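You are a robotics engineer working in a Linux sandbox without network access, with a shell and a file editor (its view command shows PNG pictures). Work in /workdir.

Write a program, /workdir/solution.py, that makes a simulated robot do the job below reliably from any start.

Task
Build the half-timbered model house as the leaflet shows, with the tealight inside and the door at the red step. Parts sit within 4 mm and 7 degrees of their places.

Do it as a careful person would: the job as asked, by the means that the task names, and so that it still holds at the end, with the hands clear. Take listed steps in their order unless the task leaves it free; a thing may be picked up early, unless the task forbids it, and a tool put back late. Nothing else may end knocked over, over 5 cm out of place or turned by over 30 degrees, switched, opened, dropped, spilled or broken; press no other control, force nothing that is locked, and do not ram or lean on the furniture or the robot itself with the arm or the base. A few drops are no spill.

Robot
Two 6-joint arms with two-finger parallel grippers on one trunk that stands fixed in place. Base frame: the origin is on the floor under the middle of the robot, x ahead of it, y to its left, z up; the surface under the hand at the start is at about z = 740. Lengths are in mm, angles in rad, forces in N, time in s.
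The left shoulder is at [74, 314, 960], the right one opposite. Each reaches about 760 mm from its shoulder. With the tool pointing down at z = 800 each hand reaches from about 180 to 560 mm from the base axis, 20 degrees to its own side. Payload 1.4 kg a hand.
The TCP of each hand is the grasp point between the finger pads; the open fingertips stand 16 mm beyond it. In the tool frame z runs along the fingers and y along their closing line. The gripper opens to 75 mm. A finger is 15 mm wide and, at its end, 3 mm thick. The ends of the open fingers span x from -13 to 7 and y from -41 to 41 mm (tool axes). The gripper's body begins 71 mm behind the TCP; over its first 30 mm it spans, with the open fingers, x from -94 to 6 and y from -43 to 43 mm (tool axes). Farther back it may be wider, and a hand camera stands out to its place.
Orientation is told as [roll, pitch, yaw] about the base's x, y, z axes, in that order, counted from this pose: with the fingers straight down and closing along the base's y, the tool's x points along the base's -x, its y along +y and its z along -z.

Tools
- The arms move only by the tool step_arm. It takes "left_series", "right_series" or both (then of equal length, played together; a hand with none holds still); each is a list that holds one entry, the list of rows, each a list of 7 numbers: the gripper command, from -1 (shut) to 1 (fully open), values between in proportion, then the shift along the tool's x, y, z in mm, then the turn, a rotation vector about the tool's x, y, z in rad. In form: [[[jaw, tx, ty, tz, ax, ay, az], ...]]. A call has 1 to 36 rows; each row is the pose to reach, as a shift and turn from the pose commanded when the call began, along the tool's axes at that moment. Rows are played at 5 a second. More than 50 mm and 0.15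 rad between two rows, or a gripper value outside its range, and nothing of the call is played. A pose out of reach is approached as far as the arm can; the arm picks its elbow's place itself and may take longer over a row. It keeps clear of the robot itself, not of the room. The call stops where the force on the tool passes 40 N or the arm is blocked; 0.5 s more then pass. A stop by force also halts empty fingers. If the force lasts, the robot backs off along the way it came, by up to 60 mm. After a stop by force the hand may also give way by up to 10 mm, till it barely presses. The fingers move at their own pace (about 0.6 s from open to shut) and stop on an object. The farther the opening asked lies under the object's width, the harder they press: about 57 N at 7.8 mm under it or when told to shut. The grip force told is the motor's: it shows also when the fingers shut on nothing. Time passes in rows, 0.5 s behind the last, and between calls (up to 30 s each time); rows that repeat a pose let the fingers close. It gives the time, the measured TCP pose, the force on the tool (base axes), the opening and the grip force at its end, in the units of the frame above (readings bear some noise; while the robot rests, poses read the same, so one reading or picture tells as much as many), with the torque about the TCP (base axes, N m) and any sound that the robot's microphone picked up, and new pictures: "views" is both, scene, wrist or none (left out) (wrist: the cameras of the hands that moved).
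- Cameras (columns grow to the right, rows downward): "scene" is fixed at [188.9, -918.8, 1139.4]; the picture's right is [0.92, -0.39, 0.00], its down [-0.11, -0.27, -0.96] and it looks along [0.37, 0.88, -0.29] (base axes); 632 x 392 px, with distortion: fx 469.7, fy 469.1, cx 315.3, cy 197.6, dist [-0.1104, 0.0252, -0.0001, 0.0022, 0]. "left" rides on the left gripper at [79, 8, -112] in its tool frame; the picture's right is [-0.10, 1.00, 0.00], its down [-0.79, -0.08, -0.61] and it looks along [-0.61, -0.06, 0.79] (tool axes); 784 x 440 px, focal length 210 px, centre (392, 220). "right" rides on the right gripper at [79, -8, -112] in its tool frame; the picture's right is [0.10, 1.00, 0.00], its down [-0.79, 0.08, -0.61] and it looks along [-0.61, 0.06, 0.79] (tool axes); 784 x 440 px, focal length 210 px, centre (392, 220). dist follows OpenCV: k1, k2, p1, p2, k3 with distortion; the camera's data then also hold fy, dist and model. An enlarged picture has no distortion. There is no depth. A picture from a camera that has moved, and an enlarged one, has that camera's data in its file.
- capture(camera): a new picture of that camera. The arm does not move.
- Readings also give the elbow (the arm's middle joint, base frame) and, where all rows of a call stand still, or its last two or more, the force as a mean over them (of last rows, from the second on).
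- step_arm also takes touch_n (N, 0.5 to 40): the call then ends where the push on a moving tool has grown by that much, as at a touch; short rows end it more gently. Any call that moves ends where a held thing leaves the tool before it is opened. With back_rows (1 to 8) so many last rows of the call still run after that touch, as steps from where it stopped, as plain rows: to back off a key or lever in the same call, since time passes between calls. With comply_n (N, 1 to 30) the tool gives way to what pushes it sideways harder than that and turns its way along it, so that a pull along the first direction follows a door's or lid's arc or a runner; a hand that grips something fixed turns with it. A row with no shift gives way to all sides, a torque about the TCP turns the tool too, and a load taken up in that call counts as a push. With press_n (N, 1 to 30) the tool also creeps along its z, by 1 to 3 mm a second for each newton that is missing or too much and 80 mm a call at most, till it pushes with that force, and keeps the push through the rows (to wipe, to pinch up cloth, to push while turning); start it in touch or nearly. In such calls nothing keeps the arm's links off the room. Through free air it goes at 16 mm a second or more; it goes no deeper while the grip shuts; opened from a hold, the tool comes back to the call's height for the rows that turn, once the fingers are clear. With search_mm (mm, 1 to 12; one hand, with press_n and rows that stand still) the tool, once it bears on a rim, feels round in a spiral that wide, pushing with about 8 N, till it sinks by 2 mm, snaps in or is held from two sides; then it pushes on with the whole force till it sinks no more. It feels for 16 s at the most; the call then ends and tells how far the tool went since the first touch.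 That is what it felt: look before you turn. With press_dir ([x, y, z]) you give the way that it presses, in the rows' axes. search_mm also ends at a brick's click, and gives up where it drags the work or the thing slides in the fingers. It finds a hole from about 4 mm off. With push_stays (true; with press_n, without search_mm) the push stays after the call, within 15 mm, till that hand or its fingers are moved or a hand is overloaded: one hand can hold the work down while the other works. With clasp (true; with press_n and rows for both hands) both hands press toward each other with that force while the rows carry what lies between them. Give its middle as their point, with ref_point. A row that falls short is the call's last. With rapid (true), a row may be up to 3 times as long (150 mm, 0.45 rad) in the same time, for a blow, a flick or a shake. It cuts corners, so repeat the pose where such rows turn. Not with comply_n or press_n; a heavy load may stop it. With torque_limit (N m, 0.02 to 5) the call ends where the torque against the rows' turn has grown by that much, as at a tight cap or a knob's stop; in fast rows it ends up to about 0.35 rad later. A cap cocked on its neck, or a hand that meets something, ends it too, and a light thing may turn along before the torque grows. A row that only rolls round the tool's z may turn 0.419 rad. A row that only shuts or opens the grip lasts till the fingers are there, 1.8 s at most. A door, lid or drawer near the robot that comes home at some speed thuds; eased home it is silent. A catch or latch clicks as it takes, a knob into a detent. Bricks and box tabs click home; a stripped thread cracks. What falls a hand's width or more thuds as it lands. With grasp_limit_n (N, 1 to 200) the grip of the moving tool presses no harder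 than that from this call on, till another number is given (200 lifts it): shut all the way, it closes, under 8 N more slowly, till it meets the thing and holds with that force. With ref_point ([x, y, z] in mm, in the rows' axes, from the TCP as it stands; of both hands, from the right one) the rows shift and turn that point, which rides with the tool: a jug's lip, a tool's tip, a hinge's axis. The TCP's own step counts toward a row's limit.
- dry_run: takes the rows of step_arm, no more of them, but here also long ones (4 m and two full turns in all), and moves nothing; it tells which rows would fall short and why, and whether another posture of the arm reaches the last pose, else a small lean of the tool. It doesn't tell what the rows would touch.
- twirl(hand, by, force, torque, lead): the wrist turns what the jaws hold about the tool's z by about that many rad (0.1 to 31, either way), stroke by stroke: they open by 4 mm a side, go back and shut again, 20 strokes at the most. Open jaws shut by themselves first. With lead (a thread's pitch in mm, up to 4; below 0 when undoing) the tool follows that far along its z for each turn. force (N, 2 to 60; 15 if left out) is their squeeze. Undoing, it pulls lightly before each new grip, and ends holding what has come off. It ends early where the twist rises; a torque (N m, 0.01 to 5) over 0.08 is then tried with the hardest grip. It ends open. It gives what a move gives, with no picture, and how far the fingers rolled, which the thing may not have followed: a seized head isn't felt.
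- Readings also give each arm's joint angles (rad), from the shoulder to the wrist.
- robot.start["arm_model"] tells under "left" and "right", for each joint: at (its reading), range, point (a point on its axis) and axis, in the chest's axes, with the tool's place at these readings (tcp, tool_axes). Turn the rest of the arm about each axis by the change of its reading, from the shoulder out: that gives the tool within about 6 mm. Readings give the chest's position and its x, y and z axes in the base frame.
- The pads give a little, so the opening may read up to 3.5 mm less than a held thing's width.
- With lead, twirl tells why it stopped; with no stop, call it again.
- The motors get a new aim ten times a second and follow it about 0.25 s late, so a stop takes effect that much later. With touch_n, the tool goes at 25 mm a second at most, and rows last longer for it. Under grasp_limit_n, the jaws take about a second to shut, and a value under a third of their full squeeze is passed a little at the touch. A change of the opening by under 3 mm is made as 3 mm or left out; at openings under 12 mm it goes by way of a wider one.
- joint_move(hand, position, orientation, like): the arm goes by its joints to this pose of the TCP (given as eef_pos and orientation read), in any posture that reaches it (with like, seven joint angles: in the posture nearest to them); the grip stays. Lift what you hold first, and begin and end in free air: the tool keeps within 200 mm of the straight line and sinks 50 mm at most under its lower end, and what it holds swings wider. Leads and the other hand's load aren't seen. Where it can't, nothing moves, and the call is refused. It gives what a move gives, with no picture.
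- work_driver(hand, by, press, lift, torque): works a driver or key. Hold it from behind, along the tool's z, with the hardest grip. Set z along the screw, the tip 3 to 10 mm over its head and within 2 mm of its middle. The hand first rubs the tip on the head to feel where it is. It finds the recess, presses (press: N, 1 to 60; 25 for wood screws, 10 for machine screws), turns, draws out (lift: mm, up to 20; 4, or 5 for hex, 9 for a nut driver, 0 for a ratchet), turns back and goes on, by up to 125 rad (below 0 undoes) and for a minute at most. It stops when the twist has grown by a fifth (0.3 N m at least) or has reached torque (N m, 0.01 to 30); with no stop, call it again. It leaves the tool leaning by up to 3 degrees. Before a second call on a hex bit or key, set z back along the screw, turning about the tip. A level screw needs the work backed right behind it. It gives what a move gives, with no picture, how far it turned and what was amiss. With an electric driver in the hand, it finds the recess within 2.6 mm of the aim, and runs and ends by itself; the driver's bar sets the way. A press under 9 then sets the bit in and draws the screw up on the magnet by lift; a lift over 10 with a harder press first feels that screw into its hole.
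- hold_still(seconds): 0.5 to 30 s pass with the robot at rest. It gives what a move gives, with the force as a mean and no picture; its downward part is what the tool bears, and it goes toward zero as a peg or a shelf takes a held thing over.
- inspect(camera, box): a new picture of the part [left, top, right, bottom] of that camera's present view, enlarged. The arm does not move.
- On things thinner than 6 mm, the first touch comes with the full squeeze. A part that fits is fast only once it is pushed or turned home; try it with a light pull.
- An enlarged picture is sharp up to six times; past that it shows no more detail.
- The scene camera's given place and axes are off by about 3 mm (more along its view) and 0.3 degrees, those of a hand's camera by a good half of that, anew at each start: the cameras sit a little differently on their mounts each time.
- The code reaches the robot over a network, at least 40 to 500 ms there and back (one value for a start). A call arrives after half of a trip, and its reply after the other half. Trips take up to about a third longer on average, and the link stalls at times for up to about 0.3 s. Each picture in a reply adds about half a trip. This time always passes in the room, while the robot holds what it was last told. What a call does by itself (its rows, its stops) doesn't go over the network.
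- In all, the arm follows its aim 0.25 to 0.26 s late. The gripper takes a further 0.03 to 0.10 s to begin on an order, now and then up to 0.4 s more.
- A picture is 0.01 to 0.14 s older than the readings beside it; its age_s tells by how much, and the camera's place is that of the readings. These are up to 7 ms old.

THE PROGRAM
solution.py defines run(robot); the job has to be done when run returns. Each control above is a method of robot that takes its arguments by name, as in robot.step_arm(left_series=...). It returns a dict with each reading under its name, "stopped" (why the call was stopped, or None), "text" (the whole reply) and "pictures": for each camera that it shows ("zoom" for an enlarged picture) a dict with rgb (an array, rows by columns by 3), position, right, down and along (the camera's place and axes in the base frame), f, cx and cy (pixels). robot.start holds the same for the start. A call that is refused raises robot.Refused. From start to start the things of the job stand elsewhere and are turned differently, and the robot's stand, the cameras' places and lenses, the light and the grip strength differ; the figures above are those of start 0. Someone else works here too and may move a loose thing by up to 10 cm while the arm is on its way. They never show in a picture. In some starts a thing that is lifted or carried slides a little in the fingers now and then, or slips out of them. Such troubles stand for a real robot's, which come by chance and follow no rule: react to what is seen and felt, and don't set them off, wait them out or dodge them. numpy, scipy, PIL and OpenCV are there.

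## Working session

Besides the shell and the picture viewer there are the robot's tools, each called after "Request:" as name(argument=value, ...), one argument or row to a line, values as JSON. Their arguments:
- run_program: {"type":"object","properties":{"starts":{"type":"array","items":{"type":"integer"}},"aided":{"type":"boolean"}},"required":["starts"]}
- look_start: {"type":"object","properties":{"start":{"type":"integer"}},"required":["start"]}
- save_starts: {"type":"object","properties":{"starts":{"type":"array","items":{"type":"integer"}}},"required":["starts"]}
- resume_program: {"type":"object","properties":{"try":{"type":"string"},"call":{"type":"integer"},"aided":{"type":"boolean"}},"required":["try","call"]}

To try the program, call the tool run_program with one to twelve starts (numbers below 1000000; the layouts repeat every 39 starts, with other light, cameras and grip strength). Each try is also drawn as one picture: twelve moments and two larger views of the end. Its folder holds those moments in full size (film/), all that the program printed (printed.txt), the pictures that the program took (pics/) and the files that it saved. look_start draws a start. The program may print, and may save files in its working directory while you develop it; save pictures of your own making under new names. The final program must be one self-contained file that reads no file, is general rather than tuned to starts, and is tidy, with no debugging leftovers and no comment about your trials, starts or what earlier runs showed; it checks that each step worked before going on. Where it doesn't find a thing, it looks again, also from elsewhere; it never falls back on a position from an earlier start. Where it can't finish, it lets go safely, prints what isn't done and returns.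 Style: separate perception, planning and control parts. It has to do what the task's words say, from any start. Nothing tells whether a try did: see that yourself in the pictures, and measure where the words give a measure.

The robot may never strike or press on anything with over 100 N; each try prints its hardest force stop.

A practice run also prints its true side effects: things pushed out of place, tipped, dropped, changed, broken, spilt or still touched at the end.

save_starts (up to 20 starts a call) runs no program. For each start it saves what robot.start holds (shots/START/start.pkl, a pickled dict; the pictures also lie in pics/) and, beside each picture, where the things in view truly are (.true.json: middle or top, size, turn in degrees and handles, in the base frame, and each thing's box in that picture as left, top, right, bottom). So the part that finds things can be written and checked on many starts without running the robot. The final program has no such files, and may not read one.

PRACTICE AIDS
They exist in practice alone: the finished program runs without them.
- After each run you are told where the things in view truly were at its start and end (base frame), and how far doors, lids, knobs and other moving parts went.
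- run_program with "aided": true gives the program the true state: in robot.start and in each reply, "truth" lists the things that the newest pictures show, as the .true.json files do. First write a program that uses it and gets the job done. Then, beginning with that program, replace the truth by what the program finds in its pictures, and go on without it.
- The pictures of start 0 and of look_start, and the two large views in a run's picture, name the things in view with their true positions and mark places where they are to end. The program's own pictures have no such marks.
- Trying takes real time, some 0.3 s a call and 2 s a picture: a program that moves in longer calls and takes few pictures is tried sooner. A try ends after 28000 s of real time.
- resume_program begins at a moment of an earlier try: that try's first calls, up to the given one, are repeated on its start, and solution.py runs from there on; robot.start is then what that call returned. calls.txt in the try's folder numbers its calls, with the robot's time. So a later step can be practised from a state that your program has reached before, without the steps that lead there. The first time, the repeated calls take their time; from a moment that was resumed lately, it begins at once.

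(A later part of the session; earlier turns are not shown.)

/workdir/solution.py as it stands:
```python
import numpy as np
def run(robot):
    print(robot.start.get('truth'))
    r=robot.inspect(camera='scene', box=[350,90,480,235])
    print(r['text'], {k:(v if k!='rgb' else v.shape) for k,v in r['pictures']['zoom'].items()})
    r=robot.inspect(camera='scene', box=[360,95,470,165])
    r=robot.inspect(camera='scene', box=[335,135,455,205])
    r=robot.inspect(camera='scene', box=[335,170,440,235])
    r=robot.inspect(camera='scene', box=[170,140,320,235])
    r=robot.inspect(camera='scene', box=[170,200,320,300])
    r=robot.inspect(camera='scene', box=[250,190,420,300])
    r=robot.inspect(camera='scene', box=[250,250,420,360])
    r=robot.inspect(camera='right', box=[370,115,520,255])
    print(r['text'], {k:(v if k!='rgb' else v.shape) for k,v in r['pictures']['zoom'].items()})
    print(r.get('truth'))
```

Request:
run_program(
  starts=[0],
  aided=true,
)

```text
start 0: the program ran to its end; ended at 4 s after 9 calls; force stops 0; side effects: none; picture: runs/004_start0/film.png
truly, at the start (base frame, mm): house plinth middle [392.0, 59.0, 754.0], turned 152.0 degrees; electric tealight middle [650.0, 225.0, 756.0], turned -153.0 degrees; corner post middle [348.0, 504.0, 803.0], turned 2.0 degrees; corner post middle [400.0, 505.0, 803.0], turned -88.0 degrees; corner post middle [452.0, 507.0, 803.0], turned 2.0 degrees; corner post middle [350.0, 452.0, 803.0], turned -88.0 degrees; wall post middle [402.0, 453.0, 797.0], turned 2.0 degrees; wall post middle [454.0, 455.0, 797.0], turned -88.0 degrees; door panel middle [422.0, 366.0, 783.0], turned -100.0 degrees; window panel middle [404.0, 260.0, 783.0], turned -100.0 degrees;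 plaster panel middle [468.0, 359.0, 783.0], turned -100.0 degrees; plaster panel middle [450.0, 252.0, 783.0], turned -100.0 degrees; brick panel middle [513.0, 351.0, 783.0], turned -100.0 degrees; brick panel middle [495.0, 245.0, 783.0], turned -100.0 degrees; timber frame middle [444.0, -175.0, 747.0], turned -105.0 degrees; house gable middle [415.0, -346.0, 777.0], turned 125.0 degrees
truly, at the end (base frame, mm): house plinth middle [392.0, 59.0, 754.0], turned 152.0 degrees; electric tealight middle [650.0, 225.0, 756.0], turned -153.0 degrees; corner post middle [348.0, 504.0, 803.0], turned 2.0 degrees; corner post middle [400.0, 505.0, 803.0], turned -88.0 degrees; corner post middle [452.0, 507.0, 803.0], turned 2.0 degrees; corner post middle [350.0, 452.0, 803.0], turned -88.0 degrees; wall post middle [402.0, 453.0, 797.0], turned 2.0 degrees; wall post middle [454.0, 455.0, 797.0], turned -88.0 degrees; door panel middle [422.0, 366.0, 783.0], turned -100.0 degrees; window panel middle [404.0, 260.0, 783.0], turned -100.0 degrees; plaster panel middle [468.0, 359.0, 783.0], turned -100.0 degrees; plaster panel middle [450.0, 252.0, 783.0], turned -100.0 degrees; brick panel middle [513.0, 351.0, 783.0], turned -100.0 degrees; brick panel middle [495.0, 245.0, 783.0], turned -100.0 degrees; timber frame middle [444.0, -175.0, 747.0], turned -105.0 degrees; house gable middle [415.0, -346.0, 777.0], turned 125.0 degrees
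,  -57.3, 1074.7]), 'right': array([-0.1019,  0.9948,  0.0084]), 'down': array([0.7892, 0.0757, 0.6095]), 'along': array([ 0.6057,  0.0687, -0.7928]), 'f': 660.3, 'cx': 225.4, 'cy': 330.0, 'age_s': 0.035, 'rgb': (440, 784, 3)}
[{'name': 'house plinth', 'centre': [392.0, 59.0, 754.0], 'size': [210.0, 150.0, 28.0], 'yaw': 152.0, 'tilt': 0, 'foot_top_z': [740.0, 768.0]}, {'name': 'electric tealight', 'centre': [650.0, 225.0, 756.0], 'size': [38.0, 38.0, 33.0], 'yaw': -153.0, 'tilt': 0, 'foot_top_z': [740.0, 773.0]}, {'name': 'corner post', 'centre': [348.0, 504.0, 803.0], 'size': [20.0, 20.0, 114.0], 'yaw': 2.0, 'tilt': 0, 'foot_top_z': [746.0, 860.0]}, {'name': 'corner post', 'centre': [400.0, 505.0, 803.0], 'size': [20.0, 20.0, 114.0], 'yaw': -88.0, 'tilt': 0, 'foot_top_z': [746.0, 860.0]}, {'name': 'corner post', 'centre': [452.0, 507.0, 803.0], 'size': [20.0, 20.0, 114.0], 'yaw': 2.0, 'tilt': 0, 'foot_top_z': [746.0, 860.0]}, {'name': 'corner post', 'centre': [350.0, 452.0, 803.0], 'size': [20.0, 20.0, 114.0], 'yaw': -88.0, 'tilt': 0, 'foot_top_z': [746.0, 860.0]}, {'name': 'wall post', 'centre': [402.0, 453.0, 797.0], 'size': [20.0, 20.0, 102.0], 'yaw': 2.0, 'tilt': 0, 'foot_top_z': [746.0, 848.0]}, {'name': 'wall post', 'centre': [454.0, 455.0, 797.0], 'size': [20.0, 20.0, 102.0], 'yaw': -88.0, 'tilt': 0, 'foot_top_z': [746.0, 848.0]}, {'name': 'door panel', 'centre': [422.0, 366.0, 783.0], 'size': [62.0, 6.0, 77.0], 'yaw': -100.0, 'tilt': 0, 'foot_top_z': [744.0, 821.0]}, {'name': 'window panel', 'centre': [404.0, 260.0, 783.0], 'size': [62.0, 6.0, 77.0], 'yaw': -100.0, 'tilt': 0, 'foot_top_z': [744.0, 821.0]}, {'name': 'plaster panel', 'centre': [468.0, 359.0, 783.0], 'size': [62.0, 6.0, 77.0], 'yaw': -100.0, 'tilt': 0, 'foot_top_z': [744.0, 821.0]}, {'name': 'plaster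 panel', 'centre': [450.0, 252.0, 783.0], 'size': [62.0, 6.0, 77.0], 'yaw': -100.0, 'tilt': 0, 'foot_top_z': [744.0, 821.0]}, {'name': 'brick panel', 'centre': [513.0, 351.0, 783.0], 'size': [77.0, 6.0, 77.0], 'yaw': -100.0, 'tilt': 0, 'foot_top_z': [744.0, 821.0]}, {'name': 'brick panel', 'centre': [495.0, 245.0, 783.0], 'size': [77.0, 6.0, 77.0], 'yaw': -100.0, 'tilt': 0, 'foot_top_z': [744.0, 821.0]}, {'name': 'timber frame', 'centre': [444.0, -175.0, 747.0], 'size': [170.0, 110.0, 15.0], 'yaw': -105.0, 'tilt': 0, 'foot_top_z': [740.0, 755.0]}, {'name': 'house gable', 'centre': [415.0, -346.0, 777.0], 'size': [20.0, 160.0, 74.0], 'yaw': 125.0, 'tilt': 0, 'foot_top_z': [740.0, 814.0]}]
```

View /workdir/v/s0.png

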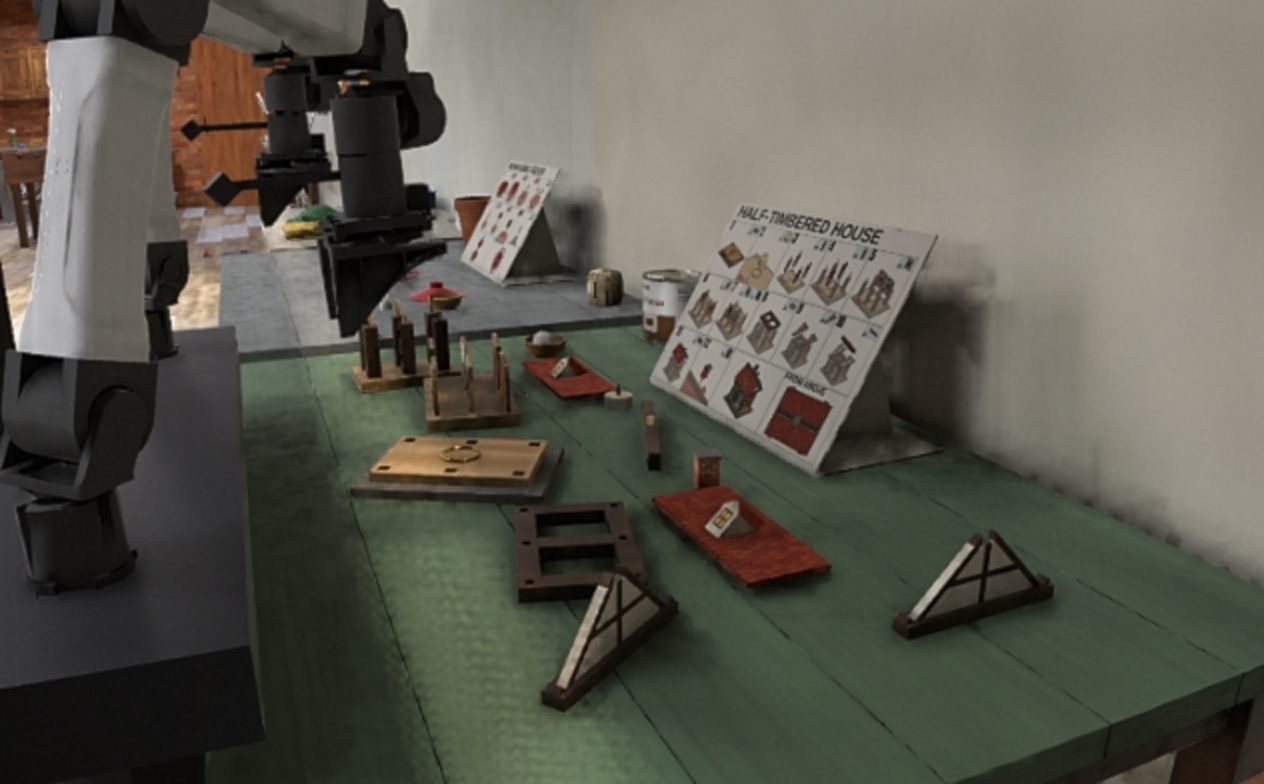

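```bash
cd /workdir; ls -R runs/004_start0; cat runs/004_start0/calls.txt; cut -c1-600 runs/004_start0/printed.txt | head -40
```

```text
runs/004_start0:
calls.txt
film
film.png
pics
printed.txt
solution.py

runs/004_start0/film:
00_0s.png
01_0s.png
02_0s.png
03_0s.png
04_0s.png
05_0s.png
06_4s.png
07_4s.png
08_4s.png
09_4s.png
10_4s.png
11_4s.png

runs/004_start0/pics:
000_left.json
000_left.png
000_right.json
000_right.png
000_scene.json
000_scene.png
001_zoom.json
001_zoom.png
002_zoom.json
002_zoom.png
003_zoom.json
003_zoom.png
004_zoom.json
004_zoom.png
005_zoom.json
005_zoom.png
006_zoom.json
006_zoom.png
007_zoom.json
007_zoom.png
008_zoom.json
008_zoom.png
009_zoom.json
009_zoom.png
1 0.2 s inspect
2 0.7 s inspect
3 1.1 s inspect
4 1.6 s inspect
5 2.0 s inspect
6 2.5 s inspect
7 3.0 s inspect
8 3.4 s inspect
9 3.9 s inspect
[{'name': 'house plinth', 'centre': [392.0, 59.0, 754.0], 'size': [210.0, 150.0, 28.0], 'yaw': 152.0, 'tilt': 0, 'foot_top_z': [740.0, 768.0]}, {'name': 'electric tealight', 'centre': [650.0, 225.0, 756.0], 'size': [38.0, 38.0, 33.0], 'yaw': -153.0, 'tilt': 0, 'foot_top_z': [740.0, 773.0]}, {'name': 'corner post', 'centre': [348.0, 504.0, 803.0], 'size': [20.0, 20.0, 114.0], 'yaw': 2.0, 'tilt': 0, 'foot_top_z': [746.0, 860.0]}, {'name': 'corner post', 'centre': [400.0, 505.0, 803.0], 'size': [20.0, 20.0, 114.0], 'yaw': -88.0, 'tilt': 0, 'foot_top_z': [746.0, 860.0]}, {'name': 'corner post', 'c
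2.64 times; it has an f, cx and cy of its own {'position': array([ 188.9, -918.8, 1139.4]), 'right': array([ 0.9223, -0.3865,  0.    ]), 'down': array([-0.1131, -0.2699, -0.9562]), 'along': array([ 0.3696,  0.8819, -0.2926]), 'f': 1239.0, 'cx': 49.3, 'cy': 289.2, 'age_s': 0.128, 'rgb': (389, 632, 3)}
3.14 times; it has an f, cx and cy of its own {'position': array([ 188.5,  -57.3, 1074.7]), 'right': array([-0.1019,  0.9948,  0.0084]), 'down': array([0.7892, 0.0757, 0.6095]), 'along': array([ 0.6057,  0.0687, -0.7928]), 'f': 660.3, 'cx': 225.4, 'cy': 330.0, 'age_s': 0.035, 'rgb': (440, 784, 3)}
[{'name': 'house plinth', 'centre': [392.0, 59.0, 754.0], 'size': [210.0, 150.0, 28.0], 'yaw': 152.0, 'tilt': 0, 'foot_top_z': [740.0, 768.0]}, {'name': 'electric tealight', 'centre': [650.0, 225.0, 756.0], 'size': [38.0, 38.0, 33.0], 'yaw': -153.0, 'tilt': 0, 'foot_top_z': [740.0, 773.0]}, {'name': 'corner post', 'centre': [348.0, 504.0, 803.0], 'size': [20.0, 20.0, 114.0], 'yaw': 2.0, 'tilt': 0, 'foot_top_z': [746.0, 860.0]}, {'name': 'corner post', 'centre': [400.0, 505.0, 803.0], 'size': [20.0, 20.0, 114.0], 'yaw': -88.0, 'tilt': 0, 'foot_top_z': [746.0, 860.0]}, {'name': 'corner post', 'c
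```

View /workdir/runs/004_start0/film.png

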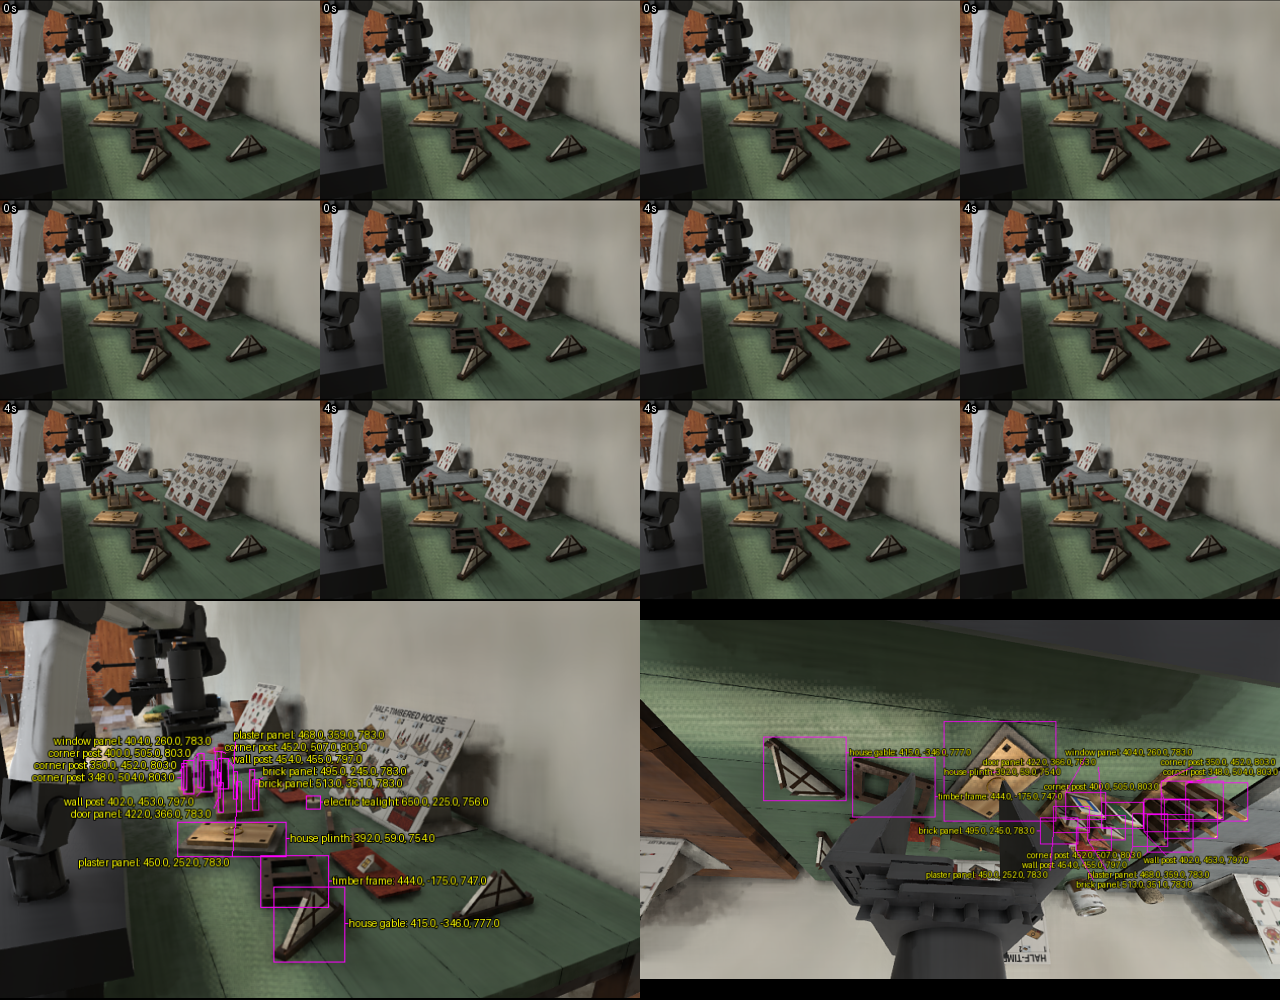

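```bash
cd /workdir; cat > mont.py <<'E'
import sys,cv2,numpy as np
out=sys.argv[1]; cols=int(sys.argv[2]); sc=float(sys.argv[3])
ims=[cv2.imread(f) for f in sys.argv[4:]]
h=max(i.shape[0] for i in ims); w=max(i.shape[1] for i in ims)
rows=(len(ims)+cols-1)//cols
M=np.zeros((rows*h,cols*w,3),np.uint8)
for k,i in enumerate(ims):
    i=i.copy()
    cv2.putText(i,sys.argv[4+k].split('/')[-1][:-4],(4,14),cv2.FONT_HERSHEY_SIMPLEX,0.5,(0,255,255),1)
    M[k//cols*h:k//cols*h+i.shape[0],k%cols*w:k%cols*w+i.shape[1]]=i
if sc!=1: M=cv2.resize(M,None,fx=sc,fy=sc,interpolation=cv2.INTER_AREA if sc<1 else cv2.INTER_CUBIC)
cv2.imwrite(out,M)
E
python3 mont.py v/m.png 2 1 runs/004_start0/pics/00[2-9]_zoom.png
```

```text
(no output)
```

View /workdir/v/m.png

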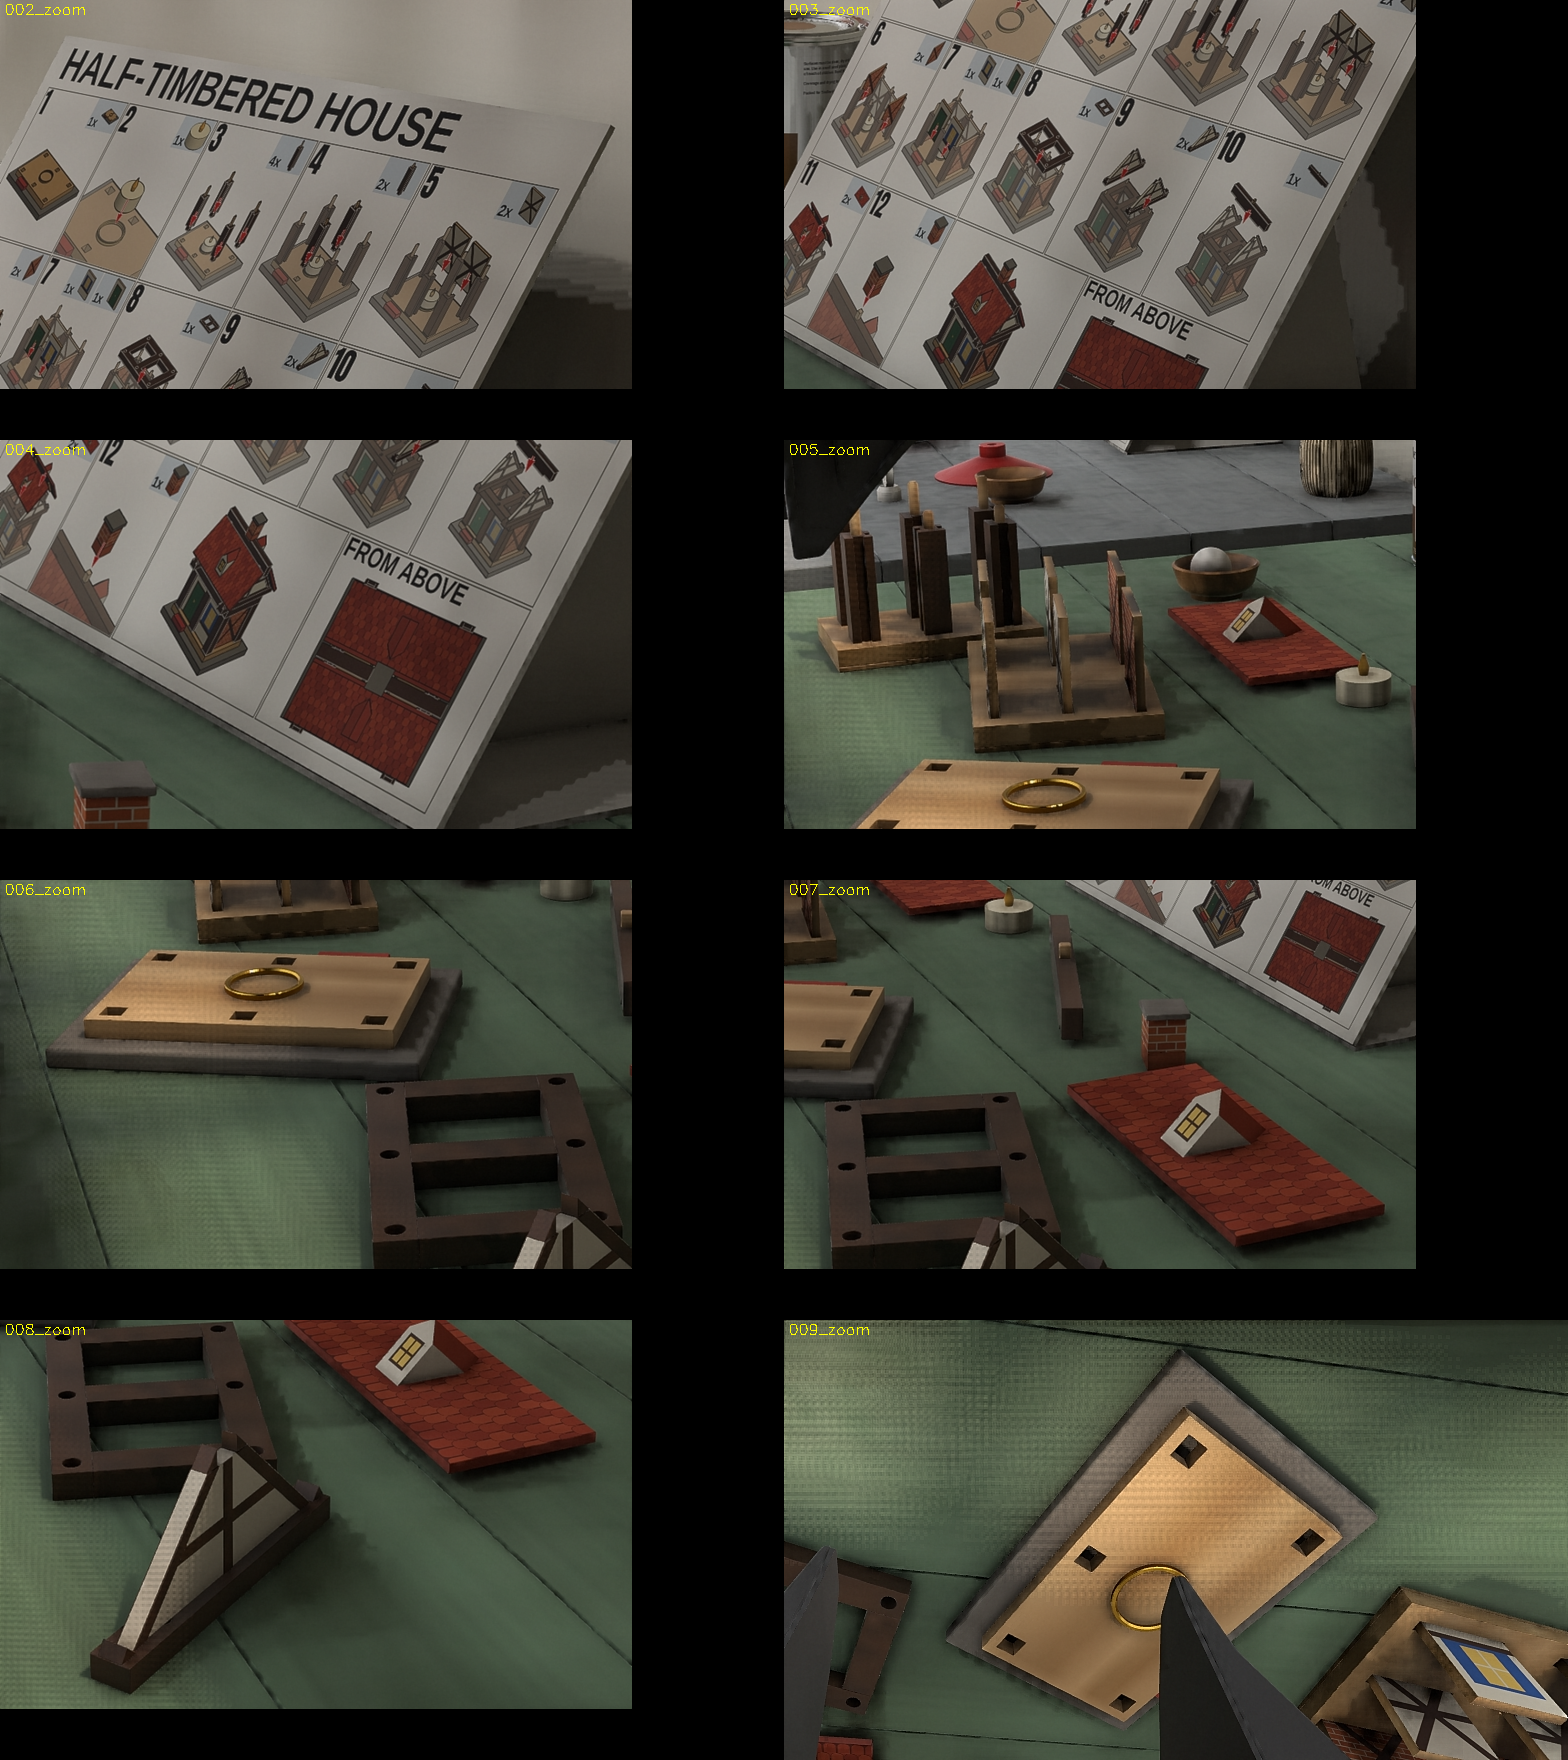

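```bash
mkdir -p /workdir/dev; cd /workdir; cat > dev/base0.py <<'E'
import numpy as np, pickle, time
from scipy.spatial.transform import Rotation as Rot
R0=np.diag([-1.,1.,-1.])
def rpy2R(o): return Rot.from_euler('xyz',o).as_matrix()@R0
def R2rpy(R): return Rot.from_matrix(R@R0).as_euler('xyz')
LOG=[]
class Arm:
    def __init__(s,robot,side):
        s.robot=robot; s.side=side; s.jaw=1.0; s.upd(robot.start)
    def upd(s,r):
        s.p=np.array(r[s.side+'_eef_pos']); s.R=rpy2R(r[s.side+'_orientation']); s.r=r
        s.f=np.array(r[s.side+'_force']); s.q=np.array(r[s.side+'_joint angles']); s.w=r[s.side+'_width']
    def rows(s,rows,**k):
        r=s.robot.step_arm(**{s.side+'_series':[[[float(x) for x in row] for row in rows]]},**k); s.upd(r)
        LOG.append(('step',s.side,rows,k,{a:b for a,b in r.items() if a!='pictures'}))
        return r
    def go(s,p,R=None,step=30,ang=0.12,hold=1,**k):
        R=s.R if R is None else R
        d=s.R.T@(np.array(p,float)-s.p); a=Rot.from_matrix(s.R.T@R).as_rotvec()
        n=int(max(1,np.ceil(np.linalg.norm(d)/step),np.ceil(np.linalg.norm(a)/ang)))
        rows=[[s.jaw,*(d*i/n),*(a*i/n)] for i in range(1,n+1)]
        rows+= [rows[-1]]*hold
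        r=s.rows(rows,**k)
        print(s.side,'go',np.round(p,1),'err',np.round(s.p-p,1),np.round(np.degrees(Rot.from_matrix(s.R@R.T).as_rotvec()),2),'f',s.f,r['stopped'],'t',r['time_s'])
        return r
    def snap(s,box=None,tag=''):
        if box is None:
            r=s.robot.capture(camera=s.side); pic=r['pictures'][s.side]
        else:
            r=s.robot.inspect(camera=s.side,box=[int(b) for b in box]); pic=r['pictures']['zoom']
        LOG.append(('pic',s.side,tag,box,{a:b for a,b in pic.items() if a!='rgb'},s.p,s.R,s.q,r.get('truth')))
        return pic
def savelog():
    pickle.dump(LOG,open('log.pkl','wb'))
E
cat dev/base0.py > solution.py; cat >> solution.py <<'E'
def run(robot):
    a=Arm(robot,'right')
    print(robot.dry_run(right_series=[[[1,0,0,0,0,1.0,0]]]))
    a.go([480,-100,1000],rpy2R([0,-0.6,0]))
    a.go([560,-100,1000],rpy2R([0,-1.2,0.2]))
    a.snap()
    a.go([600,-60,1050],rpy2R([0,-1.2,0.2]))
    a.snap()
    a.snap([190,0,590,225])
    savelog()
E
```

```text
(no output)
```

Request:
run_program(
  starts=[0],
  aided=true,
)

```text
start 0: the program ran to its end; ended at 8 s after 7 calls; force stops 0; side effects: none; picture: runs/005_start0/film.png
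truly, at the start (base frame, mm): house plinth middle [392.0, 59.0, 754.0], turned 152.0 degrees; electric tealight middle [650.0, 225.0, 756.0], turned -153.0 degrees; corner post middle [348.0, 504.0, 803.0], turned 2.0 degrees; corner post middle [400.0, 505.0, 803.0], turned -88.0 degrees; corner post middle [452.0, 507.0, 803.0], turned 2.0 degrees; corner post middle [350.0, 452.0, 803.0], turned -88.0 degrees; wall post middle [402.0, 453.0, 797.0], turned 2.0 degrees; wall post middle [454.0, 455.0, 797.0], turned -88.0 degrees; door panel middle [422.0, 366.0, 783.0], turned -100.0 degrees; window panel middle [404.0, 260.0, 783.0], turned -100.0 degrees; plaster panel middle [468.0, 359.0, 783.0], turned -100.0 degrees; plaster panel middle [450.0, 252.0, 783.0], turned -100.0 degrees; brick panel middle [513.0, 351.0, 783.0], turned -100.0 degrees; brick panel middle [495.0, 245.0, 783.0], turned -100.0 degrees; timber frame middle [444.0, -175.0, 747.0], turned -105.0 degrees; house gable middle [415.0, -346.0, 777.0], turned 125.0 degrees
truly, at the end (base frame, mm): house plinth middle [392.0, 59.0, 754.0], turned 152.0 degrees; electric tealight middle [650.0, 225.0, 756.0], turned -153.0 degrees; corner post middle [348.0, 504.0, 803.0], turned 2.0 degrees; corner post middle [400.0, 505.0, 803.0], turned -88.0 degrees; corner post middle [452.0, 507.0, 803.0], turned 2.0 degrees; corner post middle [350.0, 452.0, 803.0], turned -88.0 degrees; wall post middle [402.0, 453.0, 797.0], turned 2.0 degrees; wall post middle [454.0, 455.0, 797.0], turned -88.0 degrees; door panel middle [422.0, 366.0, 783.0], turned -100.0 degrees; window panel middle [404.0, 260.0, 783.0], turned -100.0 degrees; plaster panel middle [468.0, 359.0, 783.0], turned -100.0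 degrees; plaster panel middle [450.0, 252.0, 783.0], turned -100.0 degrees; brick panel middle [513.0, 351.0, 783.0], turned -100.0 degrees; brick panel middle [495.0, 245.0, 783.0], turned -100.0 degrees; timber frame middle [444.0, -175.0, 747.0], turned -105.0 degrees; house gable middle [415.0, -346.0, 777.0], turned 125.0 degrees
50.0, 28.0], 'yaw': 152.0, 'tilt': 0, 'foot_top_z': [740.0, 768.0]}, {'name': 'electric tealight', 'centre': [650.0, 225.0, 756.0], 'size': [38.0, 38.0, 33.0], 'yaw': -153.0, 'tilt': 0, 'foot_top_z': [740.0, 773.0]}, {'name': 'corner post', 'centre': [348.0, 504.0, 803.0], 'size': [20.0, 20.0, 114.0], 'yaw': 2.0, 'tilt': 0, 'foot_top_z': [746.0, 860.0]}, {'name': 'corner post', 'centre': [400.0, 505.0, 803.0], 'size': [20.0, 20.0, 114.0], 'yaw': -88.0, 'tilt': 0, 'foot_top_z': [746.0, 860.0]}, {'name': 'corner post', 'centre': [452.0, 507.0, 803.0], 'size': [20.0, 20.0, 114.0], 'yaw': 2.0, 'tilt': 0, 'foot_top_z': [746.0, 860.0]}, {'name': 'corner post', 'centre': [350.0, 452.0, 803.0], 'size': [20.0, 20.0, 114.0], 'yaw': -88.0, 'tilt': 0, 'foot_top_z': [746.0, 860.0]}, {'name': 'wall post', 'centre': [402.0, 453.0, 797.0], 'size': [20.0, 20.0, 102.0], 'yaw': 2.0, 'tilt': 0, 'foot_top_z': [746.0, 848.0]}, {'name': 'wall post', 'centre': [454.0, 455.0, 797.0], 'size': [20.0, 20.0, 102.0], 'yaw': -88.0, 'tilt': 0, 'foot_top_z': [746.0, 848.0]}, {'name': 'door panel', 'centre': [422.0, 366.0, 783.0], 'size': [62.0, 6.0, 77.0], 'yaw': -100.0, 'tilt': 0, 'foot_top_z': [744.0, 821.0]}, {'name': 'window panel', 'centre': [404.0, 260.0, 783.0], 'size': [62.0, 6.0, 77.0], 'yaw': -100.0, 'tilt': 0, 'foot_top_z': [744.0, 821.0]}, {'name': 'plaster panel', 'centre': [468.0, 359.0, 783.0], 'size': [62.0, 6.0, 77.0], 'yaw': -100.0, 'tilt': 0, 'foot_top_z':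 [744.0, 821.0]}, {'name': 'plaster panel', 'centre': [450.0, 252.0, 783.0], 'size': [62.0, 6.0, 77.0], 'yaw': -100.0, 'tilt': 0, 'foot_top_z': [744.0, 821.0]}, {'name': 'brick panel', 'centre': [513.0, 351.0, 783.0], 'size': [77.0, 6.0, 77.0], 'yaw': -100.0, 'tilt': 0, 'foot_top_z': [744.0, 821.0]}, {'name': 'brick panel', 'centre': [495.0, 245.0, 783.0], 'size': [77.0, 6.0, 77.0], 'yaw': -100.0, 'tilt': 0, 'foot_top_z': [744.0, 821.0]}, {'name': 'timber frame', 'centre': [444.0, -175.0, 747.0], 'size': [170.0, 110.0, 15.0], 'yaw': -105.0, 'tilt': 0, 'foot_top_z': [740.0, 755.0]}, {'name': 'house gable', 'centre': [415.0, -346.0, 777.0], 'size': [20.0, 160.0, 74.0], 'yaw': 125.0, 'tilt': 0, 'foot_top_z': [740.0, 814.0]}], 'pictures': {}}
right go [ 480 -100 1000] err [-4.8  1.  -0.9] [0.09 0.57 0.35] f [-3.2 -1.5 -2. ] None t 2.8
right go [ 560 -100 1000] err [ 5.4 -0.2  4.1] [ 0.13 -0.73 -0.51] f [0.8 0.2 0.9] None t 5.0
right go [ 600  -60 1050] err [-2.  -2.6 -2.2] [-0.29 -0.24  0.69] f [-3.  -2.  -1.1] None t 7.1
```

```bash
cd /workdir; ls runs/005_start0 runs/005_start0/pics; cut -c1-300 runs/005_start0/printed.txt; python3 mont.py v/m.png 2 1 runs/005_start0/pics/00[1-9]*.png
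```

```text
runs/005_start0:
calls.txt
film
film.png
log.pkl
pics
printed.txt
solution.py

runs/005_start0/pics:
000_left.json
000_left.png
000_right.json
000_right.png
000_scene.json
000_scene.png
005_right.json
005_right.png
007_right.json
007_right.png
008_zoom.json
008_zoom.png
{'stopped': None, 'text': 'right hand would fall short: row 1 (row 1: joint 4 at its end (1 is at the shoulder); short by 1.0 mm and 0.698 rad; no clear posture reaches the last pose from here; it does with the tool turned by [0.209, -0.367, -0.314] rad about the base axes)', 'right hand would fall 
right go [ 480 -100 1000] err [-4.8  1.  -0.9] [0.09 0.57 0.35] f [-3.2 -1.5 -2. ] None t 2.8
right go [ 560 -100 1000] err [ 5.4 -0.2  4.1] [ 0.13 -0.73 -0.51] f [0.8 0.2 0.9] None t 5.0
right go [ 600  -60 1050] err [-2.  -2.6 -2.2] [-0.29 -0.24  0.69] f [-3.  -2.  -1.1] None t 7.1
```

View /workdir/v/m.png

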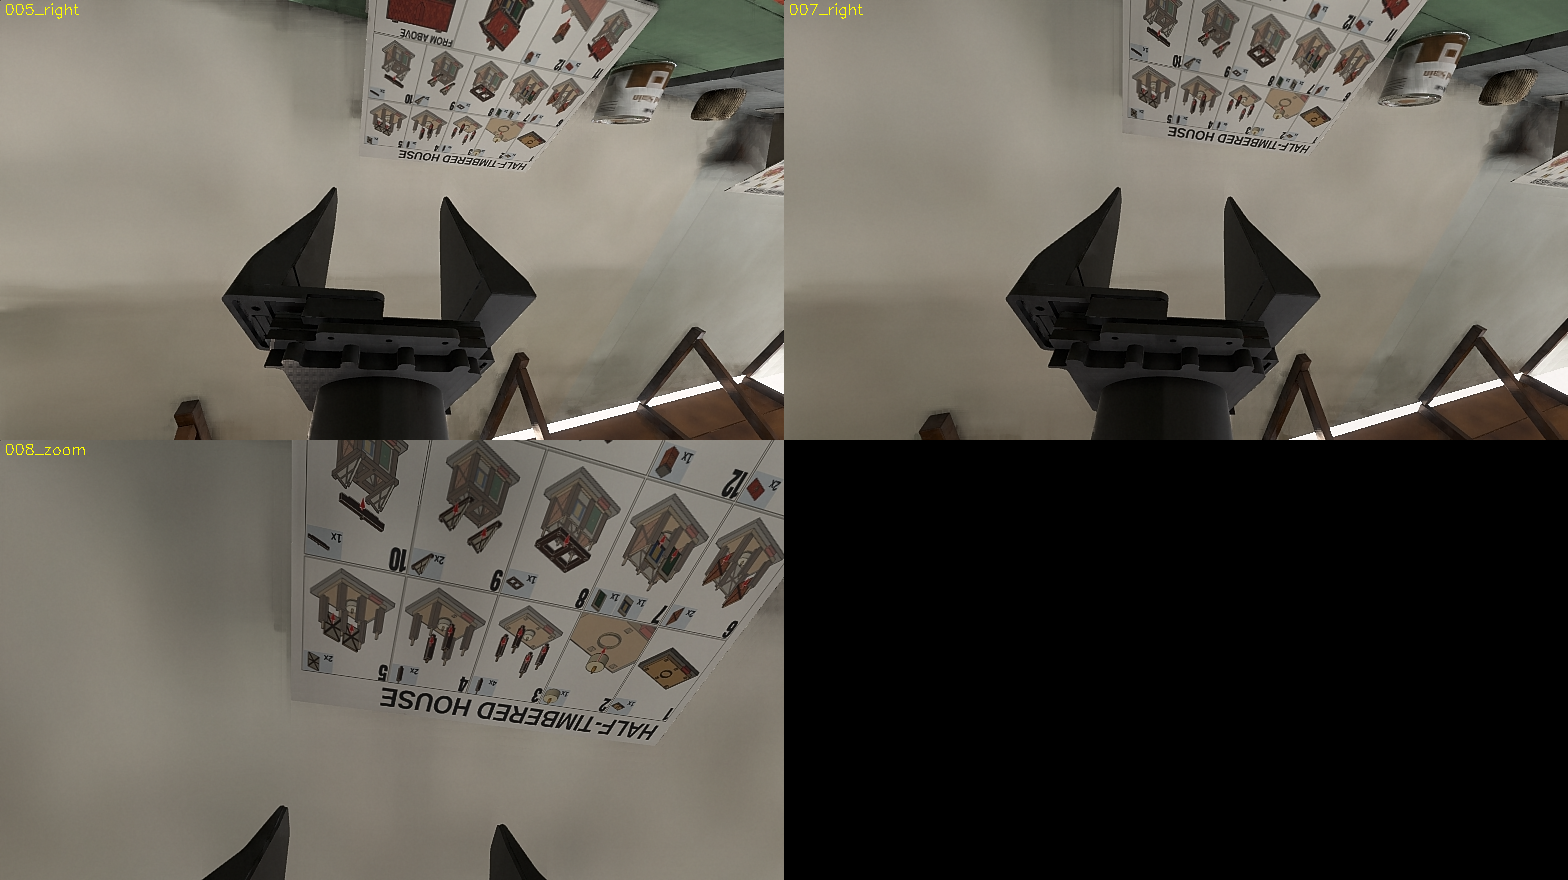

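```bash
cd /workdir; cat dev/base0.py > solution.py; cat >> solution.py <<'E'
def run(robot):
    a=Arm(robot,'right')
    a.go([480,-50,1000],rpy2R([0,-0.6,0]))
    a.go([680,0,1050],rpy2R([0,-0.75,0.0]))
    p=a.snap()
    for y in (0,70,140):
        for x in (230,330,430):
            a.snap([x,y,x+135,y+76])
    savelog()
E
```

```text
(no output)
```

Request:
run_program(
  starts=[0],
)

```text
start 0: the program ran to its end; ended at 9 s after 12 calls; force stops 0; side effects: none; picture: runs/006_start0/film.png
truly, at the start (base frame, mm): house plinth middle [392.0, 59.0, 754.0], turned 152.0 degrees; electric tealight middle [650.0, 225.0, 756.0], turned -153.0 degrees; corner post middle [348.0, 504.0, 803.0], turned 2.0 degrees; corner post middle [400.0, 505.0, 803.0], turned -88.0 degrees; corner post middle [452.0, 507.0, 803.0], turned 2.0 degrees; corner post middle [350.0, 452.0, 803.0], turned -88.0 degrees; wall post middle [402.0, 453.0, 797.0], turned 2.0 degrees; wall post middle [454.0, 455.0, 797.0], turned -88.0 degrees; door panel middle [422.0, 366.0, 783.0], turned -100.0 degrees; window panel middle [404.0, 260.0, 783.0], turned -100.0 degrees; plaster panel middle [468.0, 359.0, 783.0], turned -100.0 degrees; plaster panel middle [450.0, 252.0, 783.0], turned -100.0 degrees; brick panel middle [513.0, 351.0, 783.0], turned -100.0 degrees; brick panel middle [495.0, 245.0, 783.0], turned -100.0 degrees; timber frame middle [444.0, -175.0, 747.0], turned -105.0 degrees; house gable middle [415.0, -346.0, 777.0], turned 125.0 degrees
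truly, at the end (base frame, mm): house plinth middle [392.0, 59.0, 754.0], turned 152.0 degrees; electric tealight middle [650.0, 225.0, 756.0], turned -153.0 degrees; corner post middle [348.0, 504.0, 803.0], turned 2.0 degrees; corner post middle [400.0, 505.0, 803.0], turned -88.0 degrees; corner post middle [452.0, 507.0, 803.0], turned 2.0 degrees; corner post middle [350.0, 452.0, 803.0], turned -88.0 degrees; wall post middle [402.0, 453.0, 797.0], turned 2.0 degrees; wall post middle [454.0, 455.0, 797.0], turned -88.0 degrees; door panel middle [422.0, 366.0, 783.0], turned -100.0 degrees; window panel middle [404.0, 260.0, 783.0], turned -100.0 degrees; plaster panel middle [468.0, 359.0, 783.0], turned -100.0 degrees; plaster panel middle [450.0, 252.0, 783.0], turned -100.0 degrees; brick panel middle [513.0, 351.0, 783.0], turned -100.0 degrees; brick panel middle [495.0, 245.0, 783.0], turned -100.0 degrees; timber frame middle [444.0, -175.0, 747.0], turned -105.0 degrees; house gable middle [415.0, -346.0, 777.0], turned 125.0 degrees
right go [ 480  -50 1000] err [-4.8  0.1  0.1] [ 0.24  0.57 -0.07] f [-2.8 -1.6 -1.8] None t 2.5
right go [ 680    0 1050] err [-139.2  -32.   -38.5] [0.08 6.59 0.13] f [ 0.3 -0.2  0.2] None t 3.9
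```

```bash
cd /workdir; d=$(ls -d runs/* | tail -1); ls $d/pics; cp $d/pics/*_right.png v/; python3 mont.py v/m.png 1 1 $(ls $d/pics/*_right.png | tail -1)
```

```text
000_left.json
000_left.png
000_right.json
000_right.png
000_scene.json
000_scene.png
003_right.json
003_right.png
004_zoom.json
004_zoom.png
005_zoom.json
005_zoom.png
007_zoom.json
007_zoom.png
008_zoom.json
008_zoom.png
009_zoom.json
009_zoom.png
010_zoom.json
010_zoom.png
011_zoom.json
011_zoom.png
012_zoom.json
012_zoom.png
013_zoom.json
013_zoom.png
```

View /workdir/v/m.png

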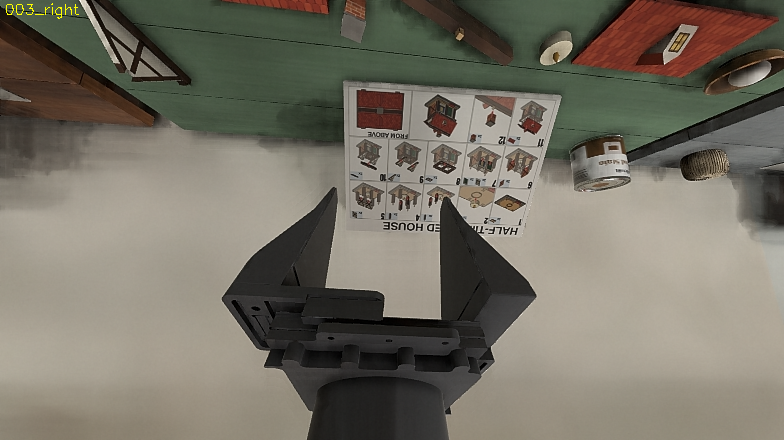

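```bash
cd /workdir; python3 -c "
import pickle
L=pickle.load(open('runs/006_start0/log.pkl','rb'))
for l in L[:2]: print(l[4]['text']); print(l[4].keys())
s=pickle.load(open('shots/3/start.pkl','rb')); print(s['arm_model'])
"
python3 mont.py v/m.png 2 1 runs/006_start0/pics/00[89]_zoom.png runs/006_start0/pics/01[0-3]_zoom.png
```

```text
time_s: 2.5
left_eef_pos: [219.7, 513.4, 1001.5]
left_orientation: [0.014, 0.003, 0.005]
left_force: [-0.4, 0.7, 0.2]
left_moment: [0.0, 0.02, 0.03]
left_width: 75.1
left_grasp_force: 0.1
left_joint angles: [-0.803, 0.082, 0.0, 1.656, 1.396, 1.583, -0.798]
left_elbow: [89.2, 329.8, 1222.9]
right_eef_pos: [475.2, -49.9, 1000.1]
right_orientation: [0.005, -0.59, -0.004]
right_force: [-2.8, -1.6, -1.8]
right_moment: [0.07, 0.03, 0.0]
right_width: 75.1
right_grasp_force: 0.1
right_joint angles: [0.607, 0.525, 0.0, 1.129, 0.983, 1.892, 0.527]
right_elbow: [185.1, -213.1, 1188.0]
right joints allow a turn about the tool's z of: [1.571, -2.618]
chest position: [-0.0, -0.0, 960.0]
chest axes: [[1.0, 0.0, 0.0], [0.0, 1.0, 0.0], [0.0, 0.0, 1.0]]
dict_keys(['stopped', 'text', 'time_s', 'left_eef_pos', 'left_orientation', 'left_force', 'left_moment', 'left_width', 'left_grasp_force', 'left_joint angles', 'left_elbow', 'right_eef_pos', 'right_orientation', 'right_force', 'right_moment', 'right_width', 'right_grasp_force', 'right_joint angles', 'right_elbow', "right joints allow a turn about the tool's z of", 'chest position', 'chest axes'])
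time_s: 3.9
left_eef_pos: [219.7, 513.4, 1001.5]
left_orientation: [0.014, 0.003, 0.005]
left_force: [1.2, 0.1, 0.2]
left_moment: [-0.02, 0.01, -0.01]
left_width: 75.1
left_grasp_force: 0.1
left_joint angles: [-0.803, 0.082, 0.0, 1.656, 1.396, 1.583, -0.798]
left_elbow: [89.2, 329.8, 1222.9]
right_eef_pos: [540.8, -32.0, 1011.5]
right_orientation: [0.002, -0.635, 0.001]
right_force: [0.3, -0.2, 0.2]
right_moment: [0.01, 0.05, -0.01]
right_width: 75.1
right_grasp_force: 0.1
right_joint angles: [0.569, 0.965, 0.0, 0.332, 1.286, 1.894, 0.473]
right_elbow: [259.9, -172.0, 1110.0]
right hand out of reach, approached as far as the arm can: row 3 (row 3: the arm can't take that pose from this posture; short by 14.0 mm and 0.017 rad)
right joints allow a turn about the tool's z of: [0.175, 0.0]
chest position: [-0.0, -0.0, 960.0]
chest axes: [[1.0, 0.0, 0.0], [0.0, 1.0, 0.0], [0.0, 0.0, 1.0]]
dict_keys(['stopped', 'text', 'time_s', 'left_eef_pos', 'left_orientation', 'left_force', 'left_moment', 'left_width', 'left_grasp_force', 'left_joint angles', 'left_elbow', 'right_eef_pos', 'right_orientation', 'right_force', 'right_moment', 'right_width', 'right_grasp_force', 'right_joint angles', 'right_elbow', 'right hand out of reach, approached as far as the arm can', "right joints allow a turn about the tool's z of", 'chest position', 'chest axes'])
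{'left': {'at': [0.24417, 0.18186, 0.0, 1.70327, 1.25053, 1.57725, 0.24452], 'range': [[-2.58309, 3.01942], [-1.53589, 2.05949], [0.0, 0.0], [0.03491, 3.05433], [-1.53589, 1.53589], [0.03491, 3.10669], [-2.05949, 2.05949]], 'point': [[60.0, 300.0, -40.9], [79.4, 295.1, 0.0], [79.4, 295.1, 0.0], [125.7, 283.6, 259.6], [369.8, 222.8, 241.0], [408.6, 213.2, 167.2], [370.5, 222.9, 131.7]], 'axis': [[0.0, 0.0, -1.0], [0.2418, 0.9703, 0.0], [0.0, 0.0, 0.0], [0.2418, 0.9703, 0.0], [0.2418, 0.9703, 0.0], [0.9703, -0.2417, 0.006], [-0.0074, -0.0049, 1.0]], 'slides': [False, False, False, False, False, False, False], 'tcp': [327.5, 223.5, 0.4], 'tool_axes': [[-1.0, -0.0004, -0.0074], [-0.0004, 1.0, 0.0049], [0.0074, 0.0049, -1.0]]}, 'right': {'at': [0.75677, 0.27105, 0.0, 1.59226, 1.27461, 1.57516, 0.75433], 'range': [[-2.58309, 3.01942], [-1.53589, 2.05949], [0.0, 0.0], [0.03491, 3.05433], [-1.53589, 1.53589], [0.03491, 3.10669], [-2.05949, 2.05949]], 'point': [[60.0, -300.0, -40.9], [74.5, -286.3, 0.0], [74.5, -286.3, 0.0], [125.9, -237.7, 254.4], [309.1, -64.8, 241.2], [338.0, -37.5, 167.3], [309.5, -64.6, 131.9]], 'axis': [[0.0, 0.0, 1.0], [-0.6865, 0.7271, 0.0], [0.0, 0.0, 0.0], [-0.6865, 0.7271, 0.0], [-0.6865, 0.7271, 0.0], [-0.7271, -0.6865, -0.0036], [0.0057, -0.0007, -1.0]], 'slides': [False, False, False, False, False, False, False], 'tcp': [266.2, -64.8, 0.6], 'tool_axes': [[-1.0, -0.0024, -0.0057], [-0.0024, 1.0, -0.0007], [0.0057, -0.0007, -1.0]]}}
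```

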